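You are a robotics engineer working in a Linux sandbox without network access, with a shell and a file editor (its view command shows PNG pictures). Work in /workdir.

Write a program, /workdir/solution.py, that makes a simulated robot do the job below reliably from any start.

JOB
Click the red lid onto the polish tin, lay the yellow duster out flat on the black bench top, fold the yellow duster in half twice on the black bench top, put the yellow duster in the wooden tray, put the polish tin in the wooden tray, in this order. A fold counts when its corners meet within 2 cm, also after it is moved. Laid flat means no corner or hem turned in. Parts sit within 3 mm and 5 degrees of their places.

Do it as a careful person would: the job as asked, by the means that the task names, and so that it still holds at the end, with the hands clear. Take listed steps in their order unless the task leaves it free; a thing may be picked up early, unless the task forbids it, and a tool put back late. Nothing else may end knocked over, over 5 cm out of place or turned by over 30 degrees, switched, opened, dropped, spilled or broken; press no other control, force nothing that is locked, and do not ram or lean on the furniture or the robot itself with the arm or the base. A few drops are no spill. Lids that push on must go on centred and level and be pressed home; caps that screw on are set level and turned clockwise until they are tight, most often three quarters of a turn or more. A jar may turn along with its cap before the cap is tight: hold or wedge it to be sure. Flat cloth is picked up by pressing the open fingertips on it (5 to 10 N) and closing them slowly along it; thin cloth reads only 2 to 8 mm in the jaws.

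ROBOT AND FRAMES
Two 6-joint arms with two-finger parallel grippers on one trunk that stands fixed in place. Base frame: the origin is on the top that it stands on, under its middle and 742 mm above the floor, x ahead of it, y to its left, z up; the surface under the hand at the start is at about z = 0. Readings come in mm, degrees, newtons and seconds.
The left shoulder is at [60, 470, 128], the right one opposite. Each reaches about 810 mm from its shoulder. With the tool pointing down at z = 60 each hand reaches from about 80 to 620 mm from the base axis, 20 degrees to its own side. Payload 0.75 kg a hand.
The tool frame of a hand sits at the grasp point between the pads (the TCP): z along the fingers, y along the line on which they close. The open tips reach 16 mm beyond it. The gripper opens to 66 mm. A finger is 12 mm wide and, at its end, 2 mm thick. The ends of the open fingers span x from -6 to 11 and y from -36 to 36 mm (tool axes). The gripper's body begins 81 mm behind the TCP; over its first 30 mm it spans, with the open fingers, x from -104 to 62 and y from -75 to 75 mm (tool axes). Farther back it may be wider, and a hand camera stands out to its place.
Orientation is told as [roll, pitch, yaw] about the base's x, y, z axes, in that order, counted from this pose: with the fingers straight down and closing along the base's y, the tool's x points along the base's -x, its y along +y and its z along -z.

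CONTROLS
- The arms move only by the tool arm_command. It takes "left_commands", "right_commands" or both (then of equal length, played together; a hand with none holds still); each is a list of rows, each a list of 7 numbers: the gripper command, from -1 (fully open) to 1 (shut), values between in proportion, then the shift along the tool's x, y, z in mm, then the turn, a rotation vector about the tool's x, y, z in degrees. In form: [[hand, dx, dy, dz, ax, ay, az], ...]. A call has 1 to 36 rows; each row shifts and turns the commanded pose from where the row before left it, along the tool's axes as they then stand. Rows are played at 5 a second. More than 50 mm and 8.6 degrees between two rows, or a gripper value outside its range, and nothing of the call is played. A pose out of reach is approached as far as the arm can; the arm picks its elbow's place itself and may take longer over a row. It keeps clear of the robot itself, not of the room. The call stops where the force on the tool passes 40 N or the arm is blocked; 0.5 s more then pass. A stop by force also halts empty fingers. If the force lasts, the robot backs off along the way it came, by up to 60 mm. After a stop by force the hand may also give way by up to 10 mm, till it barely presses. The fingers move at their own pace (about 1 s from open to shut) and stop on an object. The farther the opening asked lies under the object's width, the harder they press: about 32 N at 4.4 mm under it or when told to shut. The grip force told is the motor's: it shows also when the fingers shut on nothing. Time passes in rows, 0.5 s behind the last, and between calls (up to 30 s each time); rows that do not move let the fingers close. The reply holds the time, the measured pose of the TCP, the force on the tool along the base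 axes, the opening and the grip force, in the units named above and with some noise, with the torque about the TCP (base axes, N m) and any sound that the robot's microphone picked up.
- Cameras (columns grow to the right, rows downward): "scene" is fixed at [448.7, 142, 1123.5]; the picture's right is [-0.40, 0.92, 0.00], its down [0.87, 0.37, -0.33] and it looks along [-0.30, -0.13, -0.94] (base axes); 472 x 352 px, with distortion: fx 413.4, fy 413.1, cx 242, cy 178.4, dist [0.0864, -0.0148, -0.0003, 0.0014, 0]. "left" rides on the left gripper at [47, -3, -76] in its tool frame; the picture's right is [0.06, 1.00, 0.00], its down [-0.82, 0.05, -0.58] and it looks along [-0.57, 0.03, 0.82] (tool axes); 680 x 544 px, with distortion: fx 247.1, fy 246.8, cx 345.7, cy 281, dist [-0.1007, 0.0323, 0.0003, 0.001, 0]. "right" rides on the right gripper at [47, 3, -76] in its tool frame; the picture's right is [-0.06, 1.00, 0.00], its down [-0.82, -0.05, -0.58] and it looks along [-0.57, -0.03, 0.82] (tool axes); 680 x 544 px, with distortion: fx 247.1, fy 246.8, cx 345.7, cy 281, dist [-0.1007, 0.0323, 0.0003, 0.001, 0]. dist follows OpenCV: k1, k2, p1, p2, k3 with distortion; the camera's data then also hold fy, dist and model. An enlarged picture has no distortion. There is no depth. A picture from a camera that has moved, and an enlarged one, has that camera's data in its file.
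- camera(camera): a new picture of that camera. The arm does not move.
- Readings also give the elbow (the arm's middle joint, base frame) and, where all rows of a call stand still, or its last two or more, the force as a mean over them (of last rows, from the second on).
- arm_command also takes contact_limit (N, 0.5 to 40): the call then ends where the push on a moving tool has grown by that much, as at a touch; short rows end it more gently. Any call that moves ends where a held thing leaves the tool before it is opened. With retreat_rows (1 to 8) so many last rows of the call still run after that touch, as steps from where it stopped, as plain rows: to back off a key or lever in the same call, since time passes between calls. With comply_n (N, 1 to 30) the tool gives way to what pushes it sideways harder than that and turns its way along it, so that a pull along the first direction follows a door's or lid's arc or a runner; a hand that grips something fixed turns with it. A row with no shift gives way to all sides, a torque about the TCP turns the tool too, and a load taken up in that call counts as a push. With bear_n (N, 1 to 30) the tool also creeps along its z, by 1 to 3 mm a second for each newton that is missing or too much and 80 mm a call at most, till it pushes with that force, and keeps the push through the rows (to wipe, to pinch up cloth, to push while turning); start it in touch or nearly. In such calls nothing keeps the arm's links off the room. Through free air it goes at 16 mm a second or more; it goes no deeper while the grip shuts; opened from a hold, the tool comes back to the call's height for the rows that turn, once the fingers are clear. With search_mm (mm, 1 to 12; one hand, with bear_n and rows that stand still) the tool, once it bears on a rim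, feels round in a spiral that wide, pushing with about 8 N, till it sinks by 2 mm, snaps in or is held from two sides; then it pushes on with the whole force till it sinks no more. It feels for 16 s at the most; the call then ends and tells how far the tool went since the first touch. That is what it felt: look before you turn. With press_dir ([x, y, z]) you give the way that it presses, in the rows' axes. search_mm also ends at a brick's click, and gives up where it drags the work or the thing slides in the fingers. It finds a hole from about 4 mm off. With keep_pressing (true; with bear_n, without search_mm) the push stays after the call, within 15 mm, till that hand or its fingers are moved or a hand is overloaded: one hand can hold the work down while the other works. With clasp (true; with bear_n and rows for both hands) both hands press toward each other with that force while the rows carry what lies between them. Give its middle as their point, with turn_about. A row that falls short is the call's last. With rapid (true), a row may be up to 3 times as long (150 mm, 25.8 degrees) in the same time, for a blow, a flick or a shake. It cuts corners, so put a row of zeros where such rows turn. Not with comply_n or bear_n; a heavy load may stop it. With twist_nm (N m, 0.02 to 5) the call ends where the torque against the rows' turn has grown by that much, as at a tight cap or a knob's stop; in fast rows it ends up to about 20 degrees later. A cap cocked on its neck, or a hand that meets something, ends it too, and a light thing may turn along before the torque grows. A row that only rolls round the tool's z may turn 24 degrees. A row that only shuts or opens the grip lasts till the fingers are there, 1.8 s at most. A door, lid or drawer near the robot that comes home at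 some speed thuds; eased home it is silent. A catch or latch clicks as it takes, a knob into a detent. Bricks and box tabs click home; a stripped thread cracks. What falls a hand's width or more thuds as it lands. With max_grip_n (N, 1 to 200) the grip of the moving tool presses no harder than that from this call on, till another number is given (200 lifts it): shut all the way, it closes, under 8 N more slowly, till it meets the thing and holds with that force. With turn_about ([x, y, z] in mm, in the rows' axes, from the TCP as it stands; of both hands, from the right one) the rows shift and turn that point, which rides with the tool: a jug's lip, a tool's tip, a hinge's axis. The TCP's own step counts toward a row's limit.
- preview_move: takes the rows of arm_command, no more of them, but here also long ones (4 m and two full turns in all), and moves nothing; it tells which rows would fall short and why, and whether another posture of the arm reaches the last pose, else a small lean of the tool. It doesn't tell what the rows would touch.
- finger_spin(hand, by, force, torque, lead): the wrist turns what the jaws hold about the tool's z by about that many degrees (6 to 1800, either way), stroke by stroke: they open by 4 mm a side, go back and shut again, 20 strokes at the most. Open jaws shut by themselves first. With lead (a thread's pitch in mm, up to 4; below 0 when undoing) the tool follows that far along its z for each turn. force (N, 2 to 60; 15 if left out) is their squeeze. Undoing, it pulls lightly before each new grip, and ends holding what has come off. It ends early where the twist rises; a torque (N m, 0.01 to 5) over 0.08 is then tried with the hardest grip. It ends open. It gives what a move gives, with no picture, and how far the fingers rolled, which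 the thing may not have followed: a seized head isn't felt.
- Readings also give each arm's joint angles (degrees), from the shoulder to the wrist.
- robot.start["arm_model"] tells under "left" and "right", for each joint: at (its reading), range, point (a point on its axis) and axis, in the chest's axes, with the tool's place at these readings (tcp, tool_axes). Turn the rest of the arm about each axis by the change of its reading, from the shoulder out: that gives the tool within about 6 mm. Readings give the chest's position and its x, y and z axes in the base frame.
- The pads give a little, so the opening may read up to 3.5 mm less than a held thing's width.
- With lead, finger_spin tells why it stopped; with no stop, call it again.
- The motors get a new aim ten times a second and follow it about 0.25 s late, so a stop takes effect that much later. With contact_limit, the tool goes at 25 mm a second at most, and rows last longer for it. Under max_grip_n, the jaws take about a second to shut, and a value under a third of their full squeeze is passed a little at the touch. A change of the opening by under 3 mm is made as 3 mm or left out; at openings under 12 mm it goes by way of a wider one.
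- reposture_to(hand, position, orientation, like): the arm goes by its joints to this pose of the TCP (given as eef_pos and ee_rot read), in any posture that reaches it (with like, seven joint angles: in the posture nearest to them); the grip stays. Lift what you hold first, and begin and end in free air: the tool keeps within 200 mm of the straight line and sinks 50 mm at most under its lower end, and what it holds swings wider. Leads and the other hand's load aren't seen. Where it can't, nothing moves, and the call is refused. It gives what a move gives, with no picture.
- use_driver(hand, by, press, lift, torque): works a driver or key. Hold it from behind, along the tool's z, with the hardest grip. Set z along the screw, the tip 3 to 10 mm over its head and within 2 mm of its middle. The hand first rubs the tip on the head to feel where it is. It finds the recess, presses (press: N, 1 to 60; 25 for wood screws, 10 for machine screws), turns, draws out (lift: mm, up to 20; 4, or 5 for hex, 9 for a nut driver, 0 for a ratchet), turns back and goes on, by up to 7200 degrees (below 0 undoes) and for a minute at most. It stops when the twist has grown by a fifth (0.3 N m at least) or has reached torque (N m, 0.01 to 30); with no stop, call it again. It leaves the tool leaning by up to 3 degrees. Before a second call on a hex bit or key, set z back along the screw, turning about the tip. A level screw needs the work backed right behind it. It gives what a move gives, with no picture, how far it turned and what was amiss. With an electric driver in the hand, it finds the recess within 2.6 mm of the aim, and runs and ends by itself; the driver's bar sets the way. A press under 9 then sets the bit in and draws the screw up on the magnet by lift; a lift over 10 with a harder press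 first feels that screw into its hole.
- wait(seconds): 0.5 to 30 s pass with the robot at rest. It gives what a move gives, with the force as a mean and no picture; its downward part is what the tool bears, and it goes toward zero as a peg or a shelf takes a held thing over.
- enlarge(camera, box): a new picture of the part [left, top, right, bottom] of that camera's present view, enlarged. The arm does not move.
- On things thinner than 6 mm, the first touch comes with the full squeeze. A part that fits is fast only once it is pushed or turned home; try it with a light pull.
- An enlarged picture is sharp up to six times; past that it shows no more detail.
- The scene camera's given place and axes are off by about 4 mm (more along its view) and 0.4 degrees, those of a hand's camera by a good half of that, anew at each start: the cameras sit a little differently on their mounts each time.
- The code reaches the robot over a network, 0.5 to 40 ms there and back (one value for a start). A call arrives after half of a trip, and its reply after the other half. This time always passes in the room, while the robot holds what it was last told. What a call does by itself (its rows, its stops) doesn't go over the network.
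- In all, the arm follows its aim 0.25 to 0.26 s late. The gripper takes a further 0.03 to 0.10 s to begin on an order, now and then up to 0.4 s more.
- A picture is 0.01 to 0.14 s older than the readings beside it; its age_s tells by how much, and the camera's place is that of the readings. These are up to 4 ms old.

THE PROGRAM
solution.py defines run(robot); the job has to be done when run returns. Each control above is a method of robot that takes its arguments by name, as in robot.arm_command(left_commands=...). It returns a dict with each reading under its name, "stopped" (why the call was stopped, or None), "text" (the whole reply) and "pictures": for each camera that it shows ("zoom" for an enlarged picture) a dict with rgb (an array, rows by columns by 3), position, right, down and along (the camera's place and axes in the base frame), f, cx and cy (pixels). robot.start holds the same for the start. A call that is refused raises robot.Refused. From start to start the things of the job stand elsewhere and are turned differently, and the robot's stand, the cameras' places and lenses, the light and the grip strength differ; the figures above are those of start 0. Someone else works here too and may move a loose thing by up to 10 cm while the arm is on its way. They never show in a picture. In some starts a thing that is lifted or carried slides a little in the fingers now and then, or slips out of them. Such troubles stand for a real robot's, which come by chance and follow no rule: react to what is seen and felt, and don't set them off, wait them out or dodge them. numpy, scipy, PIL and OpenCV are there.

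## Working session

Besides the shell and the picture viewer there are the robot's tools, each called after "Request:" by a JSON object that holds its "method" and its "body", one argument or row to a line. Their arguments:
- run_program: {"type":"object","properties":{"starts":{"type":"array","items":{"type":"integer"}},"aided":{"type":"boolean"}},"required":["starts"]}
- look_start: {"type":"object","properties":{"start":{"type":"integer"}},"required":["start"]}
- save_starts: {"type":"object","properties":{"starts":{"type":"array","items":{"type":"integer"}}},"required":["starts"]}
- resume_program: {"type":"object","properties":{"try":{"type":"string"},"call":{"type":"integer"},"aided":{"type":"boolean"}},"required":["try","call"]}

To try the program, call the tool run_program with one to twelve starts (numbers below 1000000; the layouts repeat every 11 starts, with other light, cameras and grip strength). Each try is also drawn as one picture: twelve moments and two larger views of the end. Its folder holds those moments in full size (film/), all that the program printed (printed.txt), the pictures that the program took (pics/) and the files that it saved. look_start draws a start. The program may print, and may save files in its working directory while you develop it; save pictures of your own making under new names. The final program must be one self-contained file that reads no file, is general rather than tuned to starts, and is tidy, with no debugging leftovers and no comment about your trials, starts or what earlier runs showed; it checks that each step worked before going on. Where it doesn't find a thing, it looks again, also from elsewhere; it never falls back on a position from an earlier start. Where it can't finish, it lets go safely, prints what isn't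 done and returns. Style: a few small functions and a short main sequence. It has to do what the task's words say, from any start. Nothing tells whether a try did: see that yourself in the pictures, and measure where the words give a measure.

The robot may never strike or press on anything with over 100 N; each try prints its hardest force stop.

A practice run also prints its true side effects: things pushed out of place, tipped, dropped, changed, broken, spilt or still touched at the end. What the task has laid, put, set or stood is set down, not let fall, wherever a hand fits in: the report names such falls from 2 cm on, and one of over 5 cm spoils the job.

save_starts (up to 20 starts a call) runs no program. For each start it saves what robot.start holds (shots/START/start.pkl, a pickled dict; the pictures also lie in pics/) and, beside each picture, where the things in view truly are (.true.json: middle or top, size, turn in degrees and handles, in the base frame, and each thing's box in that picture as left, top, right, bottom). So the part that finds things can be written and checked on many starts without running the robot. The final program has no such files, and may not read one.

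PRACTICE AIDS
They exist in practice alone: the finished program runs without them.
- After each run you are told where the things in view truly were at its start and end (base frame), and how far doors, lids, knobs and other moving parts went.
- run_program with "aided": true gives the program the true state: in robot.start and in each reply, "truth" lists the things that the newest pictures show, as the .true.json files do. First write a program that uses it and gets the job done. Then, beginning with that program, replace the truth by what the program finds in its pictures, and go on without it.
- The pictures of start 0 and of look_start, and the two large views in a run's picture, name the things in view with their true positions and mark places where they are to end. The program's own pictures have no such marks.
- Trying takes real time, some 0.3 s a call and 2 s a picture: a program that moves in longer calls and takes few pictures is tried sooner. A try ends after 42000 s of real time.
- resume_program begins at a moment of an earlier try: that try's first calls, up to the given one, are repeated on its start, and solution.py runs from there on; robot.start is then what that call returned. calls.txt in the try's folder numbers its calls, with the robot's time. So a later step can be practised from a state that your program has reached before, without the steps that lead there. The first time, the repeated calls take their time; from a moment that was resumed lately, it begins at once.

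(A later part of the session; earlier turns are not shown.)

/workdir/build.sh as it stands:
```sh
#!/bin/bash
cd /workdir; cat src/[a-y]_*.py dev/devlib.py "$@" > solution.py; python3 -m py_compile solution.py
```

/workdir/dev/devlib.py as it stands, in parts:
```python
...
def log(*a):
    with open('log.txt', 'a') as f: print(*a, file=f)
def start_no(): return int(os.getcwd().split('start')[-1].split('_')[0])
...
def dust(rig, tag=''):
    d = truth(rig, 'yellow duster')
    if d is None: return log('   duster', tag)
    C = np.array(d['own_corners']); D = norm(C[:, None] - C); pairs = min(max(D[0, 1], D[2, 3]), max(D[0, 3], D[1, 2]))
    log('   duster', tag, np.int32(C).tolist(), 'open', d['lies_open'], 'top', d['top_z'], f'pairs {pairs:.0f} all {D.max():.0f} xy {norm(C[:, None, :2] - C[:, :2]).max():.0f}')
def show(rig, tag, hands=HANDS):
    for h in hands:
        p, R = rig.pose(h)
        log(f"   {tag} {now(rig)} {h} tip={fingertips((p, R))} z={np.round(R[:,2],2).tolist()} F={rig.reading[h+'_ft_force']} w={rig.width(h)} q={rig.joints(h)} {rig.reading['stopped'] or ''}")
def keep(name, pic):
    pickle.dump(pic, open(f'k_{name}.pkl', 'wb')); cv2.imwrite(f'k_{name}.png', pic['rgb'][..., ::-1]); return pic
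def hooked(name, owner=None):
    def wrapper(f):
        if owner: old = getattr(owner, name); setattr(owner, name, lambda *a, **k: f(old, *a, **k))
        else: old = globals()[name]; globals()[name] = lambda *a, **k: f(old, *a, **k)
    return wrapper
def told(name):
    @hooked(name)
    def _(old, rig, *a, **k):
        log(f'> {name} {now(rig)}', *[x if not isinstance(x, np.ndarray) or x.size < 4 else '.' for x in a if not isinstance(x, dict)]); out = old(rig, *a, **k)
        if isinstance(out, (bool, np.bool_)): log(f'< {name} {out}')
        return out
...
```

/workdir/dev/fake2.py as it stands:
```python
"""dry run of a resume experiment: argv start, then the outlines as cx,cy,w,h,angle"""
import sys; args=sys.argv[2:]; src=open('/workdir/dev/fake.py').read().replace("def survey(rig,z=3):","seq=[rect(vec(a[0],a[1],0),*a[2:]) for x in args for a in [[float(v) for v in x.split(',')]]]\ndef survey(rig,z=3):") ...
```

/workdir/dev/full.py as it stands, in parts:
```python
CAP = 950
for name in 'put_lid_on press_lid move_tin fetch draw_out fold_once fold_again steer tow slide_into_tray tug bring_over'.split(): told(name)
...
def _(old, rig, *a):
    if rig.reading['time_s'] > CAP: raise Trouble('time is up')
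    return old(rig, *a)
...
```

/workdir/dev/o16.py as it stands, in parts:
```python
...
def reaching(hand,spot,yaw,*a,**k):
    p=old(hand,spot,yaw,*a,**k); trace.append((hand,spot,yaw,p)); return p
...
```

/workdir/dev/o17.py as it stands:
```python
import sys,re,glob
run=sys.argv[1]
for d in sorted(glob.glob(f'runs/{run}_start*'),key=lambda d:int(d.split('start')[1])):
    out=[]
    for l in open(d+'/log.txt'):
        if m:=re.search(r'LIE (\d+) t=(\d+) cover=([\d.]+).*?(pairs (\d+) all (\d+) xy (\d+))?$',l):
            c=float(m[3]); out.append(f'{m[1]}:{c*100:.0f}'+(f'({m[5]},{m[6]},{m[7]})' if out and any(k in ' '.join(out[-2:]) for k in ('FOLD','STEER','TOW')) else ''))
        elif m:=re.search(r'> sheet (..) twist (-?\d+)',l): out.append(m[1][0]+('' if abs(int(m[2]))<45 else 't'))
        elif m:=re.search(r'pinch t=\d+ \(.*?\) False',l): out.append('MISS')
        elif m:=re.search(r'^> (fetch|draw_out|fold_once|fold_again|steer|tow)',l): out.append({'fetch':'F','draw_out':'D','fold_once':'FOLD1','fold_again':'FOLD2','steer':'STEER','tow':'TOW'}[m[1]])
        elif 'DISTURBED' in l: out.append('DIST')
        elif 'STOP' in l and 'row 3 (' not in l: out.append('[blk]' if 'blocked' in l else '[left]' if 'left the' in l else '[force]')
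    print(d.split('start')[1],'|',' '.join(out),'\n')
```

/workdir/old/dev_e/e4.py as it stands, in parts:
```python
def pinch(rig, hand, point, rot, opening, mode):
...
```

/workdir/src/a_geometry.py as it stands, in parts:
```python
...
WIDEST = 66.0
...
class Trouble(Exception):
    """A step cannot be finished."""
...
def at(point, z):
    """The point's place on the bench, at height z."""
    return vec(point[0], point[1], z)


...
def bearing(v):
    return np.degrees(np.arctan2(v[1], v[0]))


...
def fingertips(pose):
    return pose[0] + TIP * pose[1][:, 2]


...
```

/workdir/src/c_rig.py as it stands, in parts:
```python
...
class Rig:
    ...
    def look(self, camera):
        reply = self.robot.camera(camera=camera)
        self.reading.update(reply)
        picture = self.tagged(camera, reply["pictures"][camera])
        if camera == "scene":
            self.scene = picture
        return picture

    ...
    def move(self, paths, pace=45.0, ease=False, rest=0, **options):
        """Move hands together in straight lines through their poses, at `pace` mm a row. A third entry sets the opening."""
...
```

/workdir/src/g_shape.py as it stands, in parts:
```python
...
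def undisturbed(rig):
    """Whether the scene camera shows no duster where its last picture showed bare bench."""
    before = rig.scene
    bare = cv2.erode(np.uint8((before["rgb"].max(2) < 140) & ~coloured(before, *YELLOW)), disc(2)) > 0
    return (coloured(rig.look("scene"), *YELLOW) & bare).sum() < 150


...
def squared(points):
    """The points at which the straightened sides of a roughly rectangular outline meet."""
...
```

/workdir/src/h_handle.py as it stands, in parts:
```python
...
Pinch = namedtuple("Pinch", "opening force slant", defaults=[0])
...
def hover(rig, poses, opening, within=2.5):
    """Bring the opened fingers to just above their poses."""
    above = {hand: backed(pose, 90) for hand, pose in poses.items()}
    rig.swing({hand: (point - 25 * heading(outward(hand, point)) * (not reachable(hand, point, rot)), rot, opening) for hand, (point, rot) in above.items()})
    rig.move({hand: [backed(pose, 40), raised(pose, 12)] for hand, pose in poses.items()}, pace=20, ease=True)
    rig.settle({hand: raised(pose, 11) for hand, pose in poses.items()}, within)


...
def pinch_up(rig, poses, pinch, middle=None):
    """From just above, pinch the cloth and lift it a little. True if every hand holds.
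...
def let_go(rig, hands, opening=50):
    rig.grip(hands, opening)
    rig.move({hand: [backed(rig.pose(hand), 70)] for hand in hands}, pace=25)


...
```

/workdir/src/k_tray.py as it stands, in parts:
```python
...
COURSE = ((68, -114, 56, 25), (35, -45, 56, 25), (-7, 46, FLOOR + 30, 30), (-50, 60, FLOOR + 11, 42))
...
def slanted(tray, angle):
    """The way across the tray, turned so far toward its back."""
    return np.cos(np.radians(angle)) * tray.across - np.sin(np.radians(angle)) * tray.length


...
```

```bash
cd /workdir; python3 - <<'E'
import sys; sys.path.insert(0,'dev'); from ed import *
sub('dev/full.py',"    if rig.reading['time_s'] > CAP: raise","    if not a and rig.reading['time_s'] > CAP: raise")
sub('dev/full.py',"CAP = 950","CAP = 880")
sub('dev/o17.py',"(fetch|draw_out|fold_once|fold_again|steer|tow)","(fetch|draw_out|fold_once|fold_again|steer|tow|tug|bring_over)")
sub('dev/o17.py',"'tow':'TOW'}","'tow':'TOW','tug':'tug','bring_over':'OVER'}")
E
cat > dev/e23.py <<'E'
def straddle(rig, points, out, tray, slot, bite):
    hand, reach = rig.far, points @ out
    ideal = max(squared(points), key=lambda c: c @ out)
    spot = ideal - max(24, ideal @ out - reach.max() + 15) * out
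    log('   straddle', ideal, ideal @ out - reach.max())
    stops = [(spot, out), (spot + 15 * out + 48 * Z, out)]
    stops += [(at(slot + along * tray.length + across * tray.across, z) + 12 * slanted(tray, angle), slanted(tray, angle)) for along, across, z, angle in COURSE]
    poses = [reaching(hand, place, bearing(-way), (bearing(-way), bearing(way)), range(0, 48, 2)) for place, way in stops]
    if not all(poses): raise Trouble("the tray is out of reach")
    hover(rig, {hand: poses[0]}, WIDEST, 1.5)
    if undisturbed(rig) and pinch_up(rig, {hand: poses[0]}, Pinch(WIDEST, 6)):
        rig.move({hand: poses[1:]}, pace=16)
    let_go(rig, [hand], 36)
if start_no() % 3 == 0:
    tow = straddle; told('tow')
@hooked('move', Rig)
def _(old, rig, paths, pace=45.0, **k):
    out = old(rig, paths, pace, **k)
    if pace == 16 and len(paths) == 1: keep(f'{N[0]:02d}towed', rig.look(rig.far)); show(rig, 'towed', paths); dust(rig, 'towed')
    return out
@hooked('press_and_shut')
def _(old, rig, draws, pinch):
    old(rig, draws, pinch)
    if pinch.force in (6, 9, 21): show(rig, 'shut', draws); keep(f'{N[0]:02d}shut', rig.look(rig.far)); dust(rig, 'shut')
@hooked('tug')
def _(old, rig, pulls):
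    log('   pulls', {h: (fingertips(p)[:2], w[:2]) for h, (p, w) in pulls.items()}); old(rig, pulls)
E
./build.sh dev/full.py dev/e23.py; for n in 0 3 4 7 9; do echo == $n; timeout 300 python3 dev/fake.py $n 2>&1 | grep -v -E "TRUNK|call 3" | tail -4; grep -A2 "> tow" /tmp/dry_start$n/log.txt | tail -2 | cut -c1-200; done; python3 dev/fake2.py 6 233,-183,110,200,2 233,-183,290,300,2 320,-183,190,310,2 255,-183,310,310,5  233,-183,310,310,2 233,-92,312,155,2 246,-92,157,157,-2 245,-38,157,157,162 108,222,157,157,2 108,222,157,157,2 108,222,157,157,2 108,222,157,157,2 2>&1 | tail -5; cut -c1-200 /tmp/dry_start6/log.txt | head -40
```

```text
== 0
tray [218. 226.   0.] 6 berth [337.3 -28.9   0. ]
time 256 calls 150 left 1
   straddle [280.1  66.2   0. ] 0.673365255524331
   shut t=213 left tip=[292.5  45.6   3. ] z=[-0.0, -0.0, -1.0] F=[-0.2, -0.4, -0.4] w=3 q=[-61.3  32.8  82.6  -0.   64.6  -2.2] 
== 3
tray [ 74. 214.   0.] 4 berth [260.1 -39.6   0. ]
time 259 calls 150 left 1
   straddle [206.3  57.5   0. ] 0.6731469677769013
   shut t=214 left tip=[217.9  36.5   3. ] z=[-0.0, -0.0, -1.0] F=[0.6, -0.4, 1.8] w=3 q=[-70.   28.9  89.5  -0.   61.6  -8.9] 
== 4
tray [210. 182.   0.] -6 berth [273.7 -92.2   0. ]
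time 259 calls 149 left 1
   shut t=214 left tip=[250.6 -24.4  10. ] z=[0.03, -0.1, -0.99] F=[-0.6, 0.3, -0.3] w=3 q=[-68.8  36.7  74.4  -0.3  62.9 -87.6] 
   duster shut
== 7
tray [ 242. -250.    0.] -6 berth [361.3   4.9   0. ]
time 254 calls 140 left 1
   shut t=210 right tip=[324.2 -56.3  10. ] z=[0.05, 0.09, -0.99] F=[-0.2, 1.5, -0.2] w=3 q=[57.4 29.5 87.1  0.2 57.4 88.3] 
   duster shut
== 9
call 2 t 2.7 left LIMIT [268.1 986.5 213.5] [ 68.3  51.7  11.3  -0.9 117.8  67.4] [ 65.6  50.4  11.3  -0.9 119.1  64.7]
call 2 t 2.7 left LIMIT [268.1 986.5 213.5] [ 68.3  51.7  11.3  -0.9 117.8  67.4] [ 68.3  51.7  11.3  -0.9 117.8  67.4]
call 2 t 2.7 left LIMIT [268.1 986.5 213.5] [ 68.3  51.7  11.3  -0.9 117.8  67.4] [ 68.3  51.7  11.3  -0.9 117.8  67.4]
time 261 calls 151 left 1
   straddle [285.8  72.4   0. ] 0.6735970254891157
   shut t=218 left tip=[300.8  53.8   3. ] z=[-0.0, -0.0, -1.0] F=[0.0, 0.0, -0.4] w=3 q=[-59.9  32.3  83.6  -0.   64.2  -8.9] 
t 92.0 left TRUNK [ 83.5 -41.9 234.7]
t 92.0 left TRUNK [ 76.9 -35.8 259.4]
t 92.0 left TRUNK [ 38.5 -50.7 319.1]
t 92.0 left TRUNK [ 37.3 -58.3 319.1]
time 259 calls 149 left 0
   tray [ 70. 222.   0.] 2 None
> put_lid_on t=4 right [1.6 0.  0. ]
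< put_lid_on True
> press_lid t=23 right
< press_lid True
   tin t=31 [ 251.  -212.    38.5] None
> move_tin t=31 right [ 251.  -212.    38.5] [ 280. -540.    0.] 12
   tin t=45 [ 280.  -540.    38.5] None
survey t=45 12
> sheet -x twist -2 length 199 worth 1.60
   pinch t=58 (48, 11, 0) True left at [ 195.8 -119.3] closing 137 lean 38 w=3 right at [ 200.2 -249. ] closing 47 lean 38 w=3
   duster hang w=[3, 3]
survey t=73 11
> sheet *x twist -92 length 299 worth 2.31
   pinch t=92 (48, 11, 0) True left at [111.4 -64.9] closing -43 lean 0 w=3 right at [340.7 -51.4] closing -133 lean 24 w=3
   duster hang w=[3, 3]
survey t=108 10
   pulls {'left': (array([220.7, -41.7]), array([-154.2,    3.1])), 'right': (array([ 238. , -333.1]), array([-165.1,   -3.1]))}
> tug t=108
survey t=124 9
   pulls {'left': (array([ 94.9, -48. ]), array([-22.9,   3.6])), 'right': (array([ 121.8, -342.3]), array([-49.6,  -3.6]))}
> tug t=124
survey t=138 8
> fold_once t=138 .
   pinch t=150 (44, 10, 0) True left at [224.9 -37.2] closing 2 lean 0 w=3 right at [ 235.1 -329. ] closing -178 lean 0 w=3
   duster hang w=[3, 3]
< fold_once True
survey t=163 7
> fold_again t=163 .
   shut t=176 left tip=[234.1 -33.4   9. ] z=[0.02, -0.5, -0.87] F=[-0.2, 0.3, 0.2] w=3 q=[-66.7  26.3  99.3 -22.7  28.   38.9] 
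   shut t=176 right tip=[ 238.1 -146.4    9. ] z=[-0.02, 0.5, -0.87] F=[-0.2, -1.1, 0.2] w=3 q=[ 49.9   4.8 134.1  49.1  26.4 -84.1] 
   duster shut
   pinch t=177 (46, 21, 28) True left at [234.1 -33.4] closing 2 lean 30 w=3 right at [ 238.1 -146.4] closing -178 lean 30 w=3
   duster hang w=[3, 3]
< fold_again True
survey t=191 6
> slide_into_tray t=191 .
   tray [ 70. 222.   0.] 2 None
> steer t=191 right [246.1 -91.9   0. ] [247.2 -38.    0. ] -15.86508504043664
survey t=203 5
```

Request:
{"method": "run_program", "body": {
  "starts": [100,101,102,103,104,105,106,107,108,109,110,117],
  "aided": true
}}

```text
start 100: the program ran to its end; ended at 895 s after 647 calls; force stops 1, the hardest at 45 N; side effects: none; picture: runs/043_start100/film.png
truly, at the start (base frame, mm): polish tin middle [333.0, -314.0, 18.0], turned 115.0 degrees; polish tin lid middle [255.0, -461.0, 7.0], turned 87.0 degrees; yellow duster middle [-141.0, -60.0, 23.0], its own corners [[-80.0, -84.0, 1.0], [-99.0, 50.0, 2.0], [-107.0, -101.0, 10.0], [-190.0, -172.0, 1.0]], 22% lying open; black bench top top [90.0, 0.0, 0.0], turned 90.0 degrees; wooden tray top [145.0, 232.0, 6.0], turned 97.0 degrees; wooden tray middle [145.0, 232.0, 14.0], turned 97.0 degrees
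truly, at the end (base frame, mm): polish tin middle [281.0, -534.0, 18.0], turned 85.0 degrees; polish tin lid middle [281.0, -534.0, 33.0], turned 85.0 degrees; yellow duster middle [206.0, -148.0, 2.0], its own corners [[350.0, 6.0, 2.0], [370.0, -299.0, 2.0], [56.0, -304.0, 1.0], [59.0, -12.0, 1.0]], 97% lying open; black bench top top [90.0, 0.0, 0.0], turned 90.0 degrees; wooden tray top [145.0, 232.0, 6.0], turned 97.0 degrees; wooden tray middle [145.0, 232.0, 14.0], turned 97.0 degrees
Stopped, as time is up: the duster is not folded and in the tray; the tin is not in the tray

start 101: the program ran to its end; ended at 595 s after 455 calls; force stops 0; side effects: none; picture: runs/043_start101/film.png
truly, at the start (base frame, mm): polish tin middle [290.0, -128.0, 18.0], turned 77.0 degrees; polish tin lid middle [280.0, -231.0, 7.0], turned 141.0 degrees; yellow duster middle [-142.0, -60.0, 20.0], its own corners [[-95.0, -93.0, 1.0], [-82.0, 39.0, 2.0], [-134.0, -115.0, 33.0], [-145.0, -174.0, 1.0]], 24% lying open; black bench top top [90.0, 0.0, 0.0], turned 90.0 degrees; wooden tray top [203.0, 213.0, 6.0], turned 86.0 degrees; wooden tray middle [203.0, 213.0, 14.0], turned 86.0 degrees
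truly, at the end (base frame, mm): polish tin middle [317.0, 253.0, 24.0], turned 106.0 degrees; polish tin lid middle [317.0, 253.0, 39.0], turned 178.0 degrees; yellow duster middle [175.0, 222.0, 11.0], its own corners [[246.0, 144.0, 16.0], [244.0, 139.0, 16.0], [246.0, 146.0, 14.0], [251.0, 156.0, 10.0]], 26% lying open; black bench top top [90.0, 0.0, 0.0], turned 90.0 degrees; wooden tray top [203.0, 213.0, 6.0], turned 86.0 degrees; wooden tray middle [203.0, 213.0, 14.0], turned 86.0 degrees

start 102: the program ran to its end; ended at 661 s after 516 calls; force stops 1, the hardest at 48 N; side effects: none; picture: runs/043_start102/film.png
truly, at the start (base frame, mm): polish tin middle [287.0, -219.0, 18.0], turned -111.0 degrees; polish tin lid middle [325.0, -465.0, 7.0], turned -121.0 degrees; yellow duster middle [-170.0, -111.0, 25.0], its own corners [[-115.0, -114.0, 1.0], [-190.0, -9.0, 2.0], [-115.0, -146.0, 24.0], [-171.0, -222.0, 1.0]], 18% lying open; black bench top top [90.0, -100.0, 0.0], turned 90.0 degrees; wooden tray top [78.0, 219.0, 6.0], turned 95.0 degrees; wooden tray middle [78.0, 219.0, 14.0], turned 95.0 degrees
truly, at the end (base frame, mm): polish tin middle [-32.0, 260.0, 24.0], turned -71.0 degrees; polish tin lid middle [-32.0, 260.0, 39.0], turned -34.0 degrees; yellow duster middle [113.0, 234.0, 12.0], its own corners [[200.0, 171.0, 10.0], [194.0, 164.0, 11.0], [192.0, 168.0, 15.0], [201.0, 186.0, 19.0]], 25% lying open; black bench top top [90.0, -100.0, 0.0], turned 90.0 degrees; wooden tray top [78.0, 219.0, 6.0], turned 95.0 degrees; wooden tray middle [78.0, 219.0, 14.0], turned 95.0 degrees

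start 103: the program ran to its end; ended at 916 s after 648 calls; force stops 0; side effects: none; picture: runs/043_start103/film.png
truly, at the start (base frame, mm): polish tin middle [315.0, -193.0, 18.0], turned 44.0 degrees; polish tin lid middle [216.0, -525.0, 7.0], turned -7.0 degrees; yellow duster middle [-140.0, -101.0, 24.0], its own corners [[-86.0, -123.0, 1.0], [-107.0, 2.0, 2.0], [-109.0, -140.0, 25.0], [-179.0, -208.0, 1.0]], 19% lying open; black bench top top [90.0, -100.0, 0.0], turned 90.0 degrees; wooden tray top [213.0, 179.0, 6.0], turned 85.0 degrees; wooden tray middle [213.0, 179.0, 14.0], turned 85.0 degrees
truly, at the end (base frame, mm): polish tin middle [281.0, -542.0, 18.0], turned -3.0 degrees; polish tin lid middle [281.0, -542.0, 33.0], turned 11.0 degrees; yellow duster middle [145.0, -142.0, 7.0], its own corners [[131.0, 52.0, 4.0], [205.0, -62.0, 5.0], [116.0, -312.0, 1.0], [289.0, -200.0, 1.0]], 55% lying open; black bench top top [90.0, -100.0, 0.0], turned 90.0 degrees; wooden tray top [213.0, 179.0, 6.0], turned 85.0 degrees; wooden tray middle [213.0, 179.0, 14.0], turned 85.0 degrees
Stopped, as time is up: the duster is not folded and in the tray; the tin is not in the tray

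start 104: the program ran to its end; ended at 901 s after 659 calls; force stops 0; side effects: none; picture: runs/043_start104/film.png
truly, at the start (base frame, mm): polish tin middle [343.0, -540.0, 18.0], turned 112.0 degrees; polish tin lid middle [269.0, -383.0, 7.0], turned -113.0 degrees; yellow duster middle [-134.0, -170.0, 24.0], its own corners [[-75.0, -199.0, 1.0], [-100.0, -77.0, 2.0], [-114.0, -216.0, 42.0], [-145.0, -284.0, 1.0]], 21% lying open; black bench top top [90.0, -100.0, 0.0], turned 90.0 degrees; wooden tray top [188.0, 238.0, 6.0], turned 107.0 degrees; wooden tray middle [188.0, 238.0, 14.0], turned 107.0 degrees
truly, at the end (base frame, mm): polish tin middle [344.0, -540.0, 18.0], turned 112.0 degrees; polish tin lid middle [344.0, -540.0, 33.0], turned -153.0 degrees; yellow duster middle [254.0, -85.0, 8.0], its own corners [[347.0, -111.0, 6.0], [345.0, -117.0, 5.0], [321.0, -162.0, 10.0], [311.0, -183.0, 1.0]], 28% lying open; black bench top top [90.0, -100.0, 0.0], turned 90.0 degrees; wooden tray top [188.0, 238.0, 6.0], turned 107.0 degrees; wooden tray middle [188.0, 238.0, 14.0], turned 107.0 degrees
Stopped, as time is up: the duster is not folded and in the tray; the tin is not in the tray

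start 105: the program ran to its end; ended at 911 s after 681 calls; force stops 1, the hardest at 45 N; side effects: none; picture: runs/043_start105/film.png
truly, at the start (base frame, mm): polish tin middle [251.0, -212.0, 18.0], turned 168.0 degrees; polish tin lid middle [300.0, -333.0, 7.0], turned -88.0 degrees; yellow duster middle [-196.0, -110.0, 25.0], its own corners [[-164.0, -148.0, 1.0], [-145.0, -19.0, 2.0], [-147.0, -116.0, 59.0], [-212.0, -218.0, 7.0]], 18% lying open; black bench top top [90.0, -100.0, 0.0], turned 90.0 degrees; wooden tray top [73.0, 220.0, 6.0], turned 91.0 degrees
truly, at the end (base frame, mm): polish tin middle [283.0, -542.0, 18.0], turned 114.0 degrees; polish tin lid middle [283.0, -542.0, 33.0], turned -100.0 degrees; yellow duster middle [310.0, -271.0, 11.0], its own corners [[205.0, -123.0, 1.0], [257.0, -207.0, 13.0], [248.0, -407.0, 1.0], [269.0, -347.0, 8.0]], 44% lying open; black bench top top [90.0, -100.0, 0.0], turned 90.0 degrees; wooden tray top [73.0, 220.0, 6.0], turned 91.0 degrees; wooden tray middle [73.0, 220.0, 14.0], turned 91.0 degrees
Stopped, as time is up: the duster is not folded and in the tray; the tin is not in the tray

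start 106: the program ran to its end; ended at 966 s after 690 calls; force stops 0; side effects: none; picture: runs/043_start106/film.png
truly, at the start (base frame, mm): polish tin middle [100.0, 133.0, 18.0], turned 92.0 degrees; polish tin lid middle [64.0, 254.0, 7.0], turned 35.0 degrees; yellow duster middle [487.0, 30.0, 22.0], its own corners [[431.0, 61.0, 1.0], [433.0, -67.0, 2.0], [540.0, 110.0, 29.0], [514.0, 144.0, 1.0]], 23% lying open; black bench top top [260.0, -50.0, 0.0], turned -90.0 degrees; wooden tray top [235.0, -248.0, 6.0], turned -97.0 degrees; wooden tray middle [235.0, -248.0, 14.0], turned -97.0 degrees
truly, at the end (base frame, mm): yellow duster middle [195.0, -236.0, 13.0], its own corners [[274.0, -163.0, 7.0], [271.0, -166.0, 10.0], [255.0, -149.0, 9.0], [260.0, -167.0, 8.0]], 27% lying open; black bench top top [260.0, -50.0, 0.0], turned -90.0 degrees; wooden tray top [235.0, -248.0, 6.0], turned -97.0 degrees; wooden tray middle [235.0, -248.0, 14.0], turned -97.0 degrees
Stopped, as time is up: the duster is not folded and in the tray; the tin is not in the tray

start 107: the program ran to its end; ended at 900 s after 709 calls; force stops 0; side effects: none; picture: runs/043_start107/film.png
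truly, at the start (base frame, mm): polish tin middle [338.0, -382.0, 18.0], turned -163.0 degrees; polish tin lid middle [314.0, -189.0, 7.0], turned -130.0 degrees; yellow duster middle [-141.0, -80.0, 25.0], its own corners [[-93.0, -109.0, 1.0], [-103.0, 23.0, 2.0], [-108.0, -115.0, 35.0], [-178.0, -186.0, 1.0]], 20% lying open; black bench top top [90.0, 0.0, 0.0], turned 90.0 degrees; wooden tray top [132.0, 213.0, 6.0], turned 95.0 degrees; wooden tray middle [132.0, 213.0, 14.0], turned 95.0 degrees
truly, at the end (base frame, mm): polish tin middle [277.0, -539.0, 18.0], turned 168.0 degrees; polish tin lid middle [277.0, -539.0, 33.0], turned 55.0 degrees; yellow duster middle [237.0, -150.0, 5.0], its own corners [[398.0, -58.0, 2.0], [116.0, 8.0, 6.0], [76.0, -301.0, 1.0], [318.0, -237.0, 1.0]], 80% lying open; black bench top top [90.0, 0.0, 0.0], turned 90.0 degrees; wooden tray top [132.0, 213.0, 6.0], turned 95.0 degrees; wooden tray middle [132.0, 213.0, 14.0], turned 95.0 degrees
Stopped, as time is up: the duster is not folded and in the tray; the tin is not in the tray

start 108: the program ran to its end; ended at 908 s after 647 calls; force stops 0; side effects: none; picture: runs/043_start108/film.png
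truly, at the start (base frame, mm): polish tin middle [309.0, -303.0, 18.0], turned 141.0 degrees; polish tin lid middle [295.0, -422.0, 7.0], turned -18.0 degrees; yellow duster middle [-132.0, -77.0, 25.0], its own corners [[-83.0, -110.0, 1.0], [-99.0, 26.0, 2.0], [-110.0, -138.0, 14.0], [-179.0, -189.0, 1.0]], 20% lying open; black bench top top [90.0, 0.0, 0.0], turned 90.0 degrees; wooden tray top [206.0, 222.0, 6.0], turned 104.0 degrees; wooden tray middle [206.0, 222.0, 14.0], turned 104.0 degrees
truly, at the end (base frame, mm): polish tin middle [282.0, -538.0, 18.0], turned 92.0 degrees; polish tin lid middle [282.0, -538.0, 33.0], turned -31.0 degrees; yellow duster middle [310.0, -187.0, -4.0], its own corners [[419.0, -48.0, -67.0], [419.0, -335.0, -42.0], [154.0, -332.0, 5.0], [199.0, -56.0, 1.0]], 82% lying open; black bench top top [90.0, 0.0, 0.0], turned 90.0 degrees; wooden tray top [206.0, 222.0, 6.0], turned 104.0 degrees; wooden tray middle [206.0, 222.0, 14.0], turned 104.0 degrees
Stopped, as time is up: the duster is not folded and in the tray; the tin is not in the tray

start 109: the program ran to its end; ended at 459 s after 355 calls; force stops 2, the hardest at 50 N; side effects: none; picture: runs/043_start109/film.png
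truly, at the start (base frame, mm): polish tin middle [343.0, -267.0, 18.0], turned 96.0 degrees; polish tin lid middle [268.0, -511.0, 7.0], turned 130.0 degrees; yellow duster middle [-189.0, -143.0, 22.0], its own corners [[-142.0, -154.0, 1.0], [-171.0, -23.0, 1.0], [-146.0, -175.0, 12.0], [-155.0, -261.0, 1.0]], 23% lying open; black bench top top [90.0, -100.0, 0.0], turned 90.0 degrees; wooden tray top [189.0, 247.0, 6.0], turned 99.0 degrees; wooden tray middle [189.0, 247.0, 14.0], turned 99.0 degrees
truly, at the end (base frame, mm): polish tin lid middle [286.0, 305.0, 39.0], turned -126.0 degrees; yellow duster middle [151.0, 239.0, 12.0], its own corners [[233.0, 184.0, 10.0], [236.0, 182.0, 14.0], [230.0, 163.0, 7.0], [235.0, 182.0, 9.0]], 26% lying open; black bench top top [90.0, -100.0, 0.0], turned 90.0 degrees; wooden tray top [189.0, 247.0, 6.0], turned 99.0 degrees; wooden tray middle [189.0, 247.0, 14.0], turned 99.0 degrees

start 110: the program ran to its end; ended at 909 s after 620 calls; force stops 1, the hardest at 64 N; side effects: none; picture: runs/043_start110/film.png
truly, at the start (base frame, mm): polish tin middle [277.0, -281.0, 18.0], turned 155.0 degrees; polish tin lid middle [351.0, -390.0, 7.0], turned 147.0 degrees; yellow duster middle [-152.0, -170.0, 23.0], its own corners [[-109.0, -198.0, 1.0], [-106.0, -56.0, 2.0], [-104.0, -203.0, 45.0], [-201.0, -278.0, 1.0]], 23% lying open; black bench top top [90.0, -100.0, 0.0], turned 90.0 degrees; wooden tray top [218.0, 224.0, 6.0], turned 96.0 degrees; wooden tray middle [218.0, 224.0, 14.0], turned 96.0 degrees
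truly, at the end (base frame, mm): polish tin middle [284.0, -540.0, 18.0], turned 113.0 degrees; polish tin lid middle [284.0, -540.0, 33.0], turned 130.0 degrees; yellow duster middle [336.0, -107.0, 11.0], its own corners [[281.0, -299.0, 1.0], [240.0, -12.0, 12.0], [358.0, 38.0, 1.0], [287.0, -119.0, 1.0]], 44% lying open; black bench top top [90.0, -100.0, 0.0], turned 90.0 degrees; wooden tray top [218.0, 224.0, 6.0], turned 96.0 degrees; wooden tray middle [218.0, 224.0, 14.0], turned 96.0 degrees
Stopped, as time is up: the duster is not folded and in the tray; the tin is not in the tray

start 117: the program ran to its end; ended at 710 s after 544 calls; force stops 2, the hardest at 48 N; side effects: none; picture: runs/043_start117/film.png
truly, at the start (base frame, mm): polish tin middle [100.0, 133.0, 18.0], turned 92.0 degrees; polish tin lid middle [64.0, 254.0, 7.0], turned 35.0 degrees; yellow duster middle [487.0, 30.0, 22.0], its own corners [[431.0, 61.0, 1.0], [433.0, -67.0, 2.0], [540.0, 110.0, 29.0], [514.0, 144.0, 1.0]], 23% lying open; black bench top top [260.0, -50.0, 0.0], turned -90.0 degrees; wooden tray top [235.0, -248.0, 6.0], turned -97.0 degrees; wooden tray middle [235.0, -248.0, 14.0], turned -97.0 degrees
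truly, at the end (base frame, mm): polish tin middle [340.0, -312.0, 24.0], turned 85.0 degrees; polish tin lid middle [340.0, -312.0, 39.0], turned 39.0 degrees; yellow duster middle [198.0, -258.0, 17.0], its own corners [[282.0, -197.0, 13.0], [290.0, -216.0, 7.0], [290.0, -212.0, 9.0], [283.0, -207.0, 9.0]], 24% lying open; black bench top top [260.0, -50.0, 0.0], turned -90.0 degrees; wooden tray top [235.0, -248.0, 6.0], turned -97.0 degrees; wooden tray middle [235.0, -248.0, 14.0], turned -97.0 degrees
```

```bash
cd /workdir; python3 dev/o17.py 043
```

```text
100 | 1:19 2:19 F 3:41 - MISS 4:40 - 5:59 + 6:94 *t 7:81 tug 8:100 FOLD1 9:50(12,315,315) FOLD2 10:26(30,32,32) 11:26(30,32,32) - 12:26 D MISS 13:26 - 14:24 D 15:31 tug [force] 16:40 - 17:62 +t 18:84 *t 19:80 tug 20:97 *t 21:80 tug 22:99 tug 23:99 tug 24:100 tug 25:100 *t 26:78 tug 27:101 tug 28:101 tug 29:100 tug 30:100 * 31:80 tug 32:100 tug 

101 | 1:16 2:16 F 3:41 D 4:42 - 5:79 * 6:80 tug 7:101 *t 8:79 tug 9:101 * 10:84 tug 11:101 * 12:86 tug 13:101 tug 14:98 tug 15:98 FOLD1 16:49(13,315,315) FOLD2 17:25(9,15,15) STEER 18:25(9,13,13) TOW 19:26(12,19,18) 20:26(12,19,18) 21:26 22:26 

102 | 1:7 2:7 F 3:30 + 4:40 D 5:46 tug [force] 6:54 tug 7:54 - 8:96 tug 9:98 *t 10:80 tug 11:100 tug 12:100 tug 13:100 tug 14:100 * 15:86 tug 16:100 *t 17:83 tug 18:101 tug 19:102 FOLD1 20:50(16,315,315) FOLD2 21:26(12,24,23) STEER 22:26(12,24,22) TOW 23:24(18,24,23) 24:24(18,24,23) 25:24 26:24 

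103 | 1:12 2:12 F 3:26 D 4:34 - 5:49 + 6:34 -t 7:78 tug 8:80 *t 9:78 tug 10:100 tug 11:100 tug 12:100 FOLD1 13:49(19,315,315) FOLD2 14:26(30,45,43) 15:27(30,45,43) -t 16:31 D 17:32 - 18:49 +t 19:60 - 20:61 tug 21:63 -t 22:91 * 23:79 tug 24:99 FOLD1 25:50(27,310,310) FOLD2 26:30(19,155,155) 27:31(19,155,155) - 28:29 D 29:34 - 

104 | 1:17 2:17 F 3:24 + 4:26 D 5:30 + 6:52 -t 7:61 tug 8:63 -t 9:56 D MISS 10:56 D 11:42 -t 12:53 -t MISS 13:53 -t 14:87 *t 15:70 tug 16:99 *t 17:73 tug 18:99 * 19:85 tug 20:99 * 21:86 tug 22:99 *t 23:78 tug 24:99 *t 25:79 tug 26:99 * 27:85 tug 28:100 tug 29:100 FOLD1 30:50(11,314,314) FOLD2 31:26(25,81,80) 

105 | 1:17 2:16 F 3:25 + 4:71 tug 5:87 *t 6:58 tug [force] 7:100 tug 8:100 tug 9:100 tug 10:100 FOLD1 11:50(11,315,315) FOLD2 12:26(11,13,13) STEER 13:26(11,13,13) TOW 14:25(11,23,22) 15:25(11,23,22) OVER 16:18 + 17:20 - 18:22 D 19:22 D 20:46 + 21:81 - [blk] 22:93 tug 23:95 tug 24:94 tug 25:93 tug 26:94 * 27:85 tug 28:100 tug 29:101 tug 30:101 tug 31:101 FOLD1 32:50(13,321,321) FOLD2 33:29(19,98,98) 34:29(19,98,98) - 35:24 D 

106 | 1:22 2:21 F 3:26 + 4:34 D 5:29 + 6:60 - 7:66 tug 8:74 -t 9:95 tug 10:99 tug 11:98 *t 12:94 tug 13:98 tug 14:100 FOLD1 15:50(18,320,320) FOLD2 16:30(85,121,121) 17:30(85,121,121) - [left] 18:30 D 19:44 + 20:69 -t MISS 21:68 -t 22:88 * 23:91 tug 24:97 *t 25:92 tug 26:98 tug 27:100 tug 28:100 tug 29:100 FOLD1 30:50(12,316,316) FOLD2 31:25(14,22,22) STEER 32:25(14,21,21) TOW 33:26(19,24,24) 

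107 | 1:19 2:18 F 3:33 + 4:21 - DIST 5:35 D 6:43 + 7:57 tug 8:65 - 9:88 *t 10:77 tug 11:100 tug 12:100 FOLD1 13:51(12,313,313) FOLD2 14:25(13,18,11) STEER 15:25(13,18,11) TOW 16:26(9,25,19) 17:27(9,25,19) OVER 18:25 D 19:29 + 20:30 tug 21:32 - 22:46 -t 23:52 -t 24:51 -t 25:50 + 

108 | 1:14 2:14 F 3:31 + 4:36 D MISS 5:38 D 6:33 + 7:38 tug 8:61 + 9:90 *t 10:78 tug 11:98 *t 12:76 tug 13:99 tug 14:100 FOLD1 15:48(21,316,316) FOLD2 16:24(17,22,22) STEER 17:25(17,21,21) TOW 18:24(31,33,32) 19:25(31,33,32) OVER 20:24 - 21:23 D 22:35 - DIST 23:38 -t 24:43 + 25:53 -t MISS 26:53 -t 27:90 tug 28:95 * 29:79 tug 30:98 *t 

109 | 1:15 2:14 F 3:22 D 4:48 tug [force] 5:53 tug [force] 6:57 + 7:83 *t 8:81 tug 9:100 FOLD1 10:50(11,316,316) FOLD2 11:25(12,17,17) STEER 12:25(13,18,17) TOW 13:26(20,21,21) 14:26(20,21,21) 15:26 16:26 

110 | 1:15 2:17 F [force] 3:19 D 4:34 D 5:34 tug 6:34 - 7:47 -t 8:67 -t 9:64 + 10:71 -t 11:86 * 12:78 tug 13:99 tug 14:100 FOLD1 15:49(8,316,316) FOLD2 16:27(19,30,30) 17:27(19,30,30) - 18:25 D 19:22 tug 20:23 D 21:27 D 22:48 + 23:40 - 24:41 + 25:34 D 26:36 - 27:44 -t DIST 28:43 +t 

117 | 1:22 2:22 F 3:25 D 4:47 tug 5:52 +t 6:84 tug 7:89 *t 8:90 tug [force] 9:95 tug [force] 10:95 tug 11:95 tug 12:96 *t 13:95 tug 14:99 *t MISS 15:96 *t 16:94 tug 17:98 *t 18:97 tug 19:100 tug 20:101 FOLD1 21:50(12,318,318) FOLD2 22:25(13,16,16) STEER 23:25(13,16,16) TOW 24:23(11,21,21) 25:23(11,21,21) 26:23 27:23 
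```

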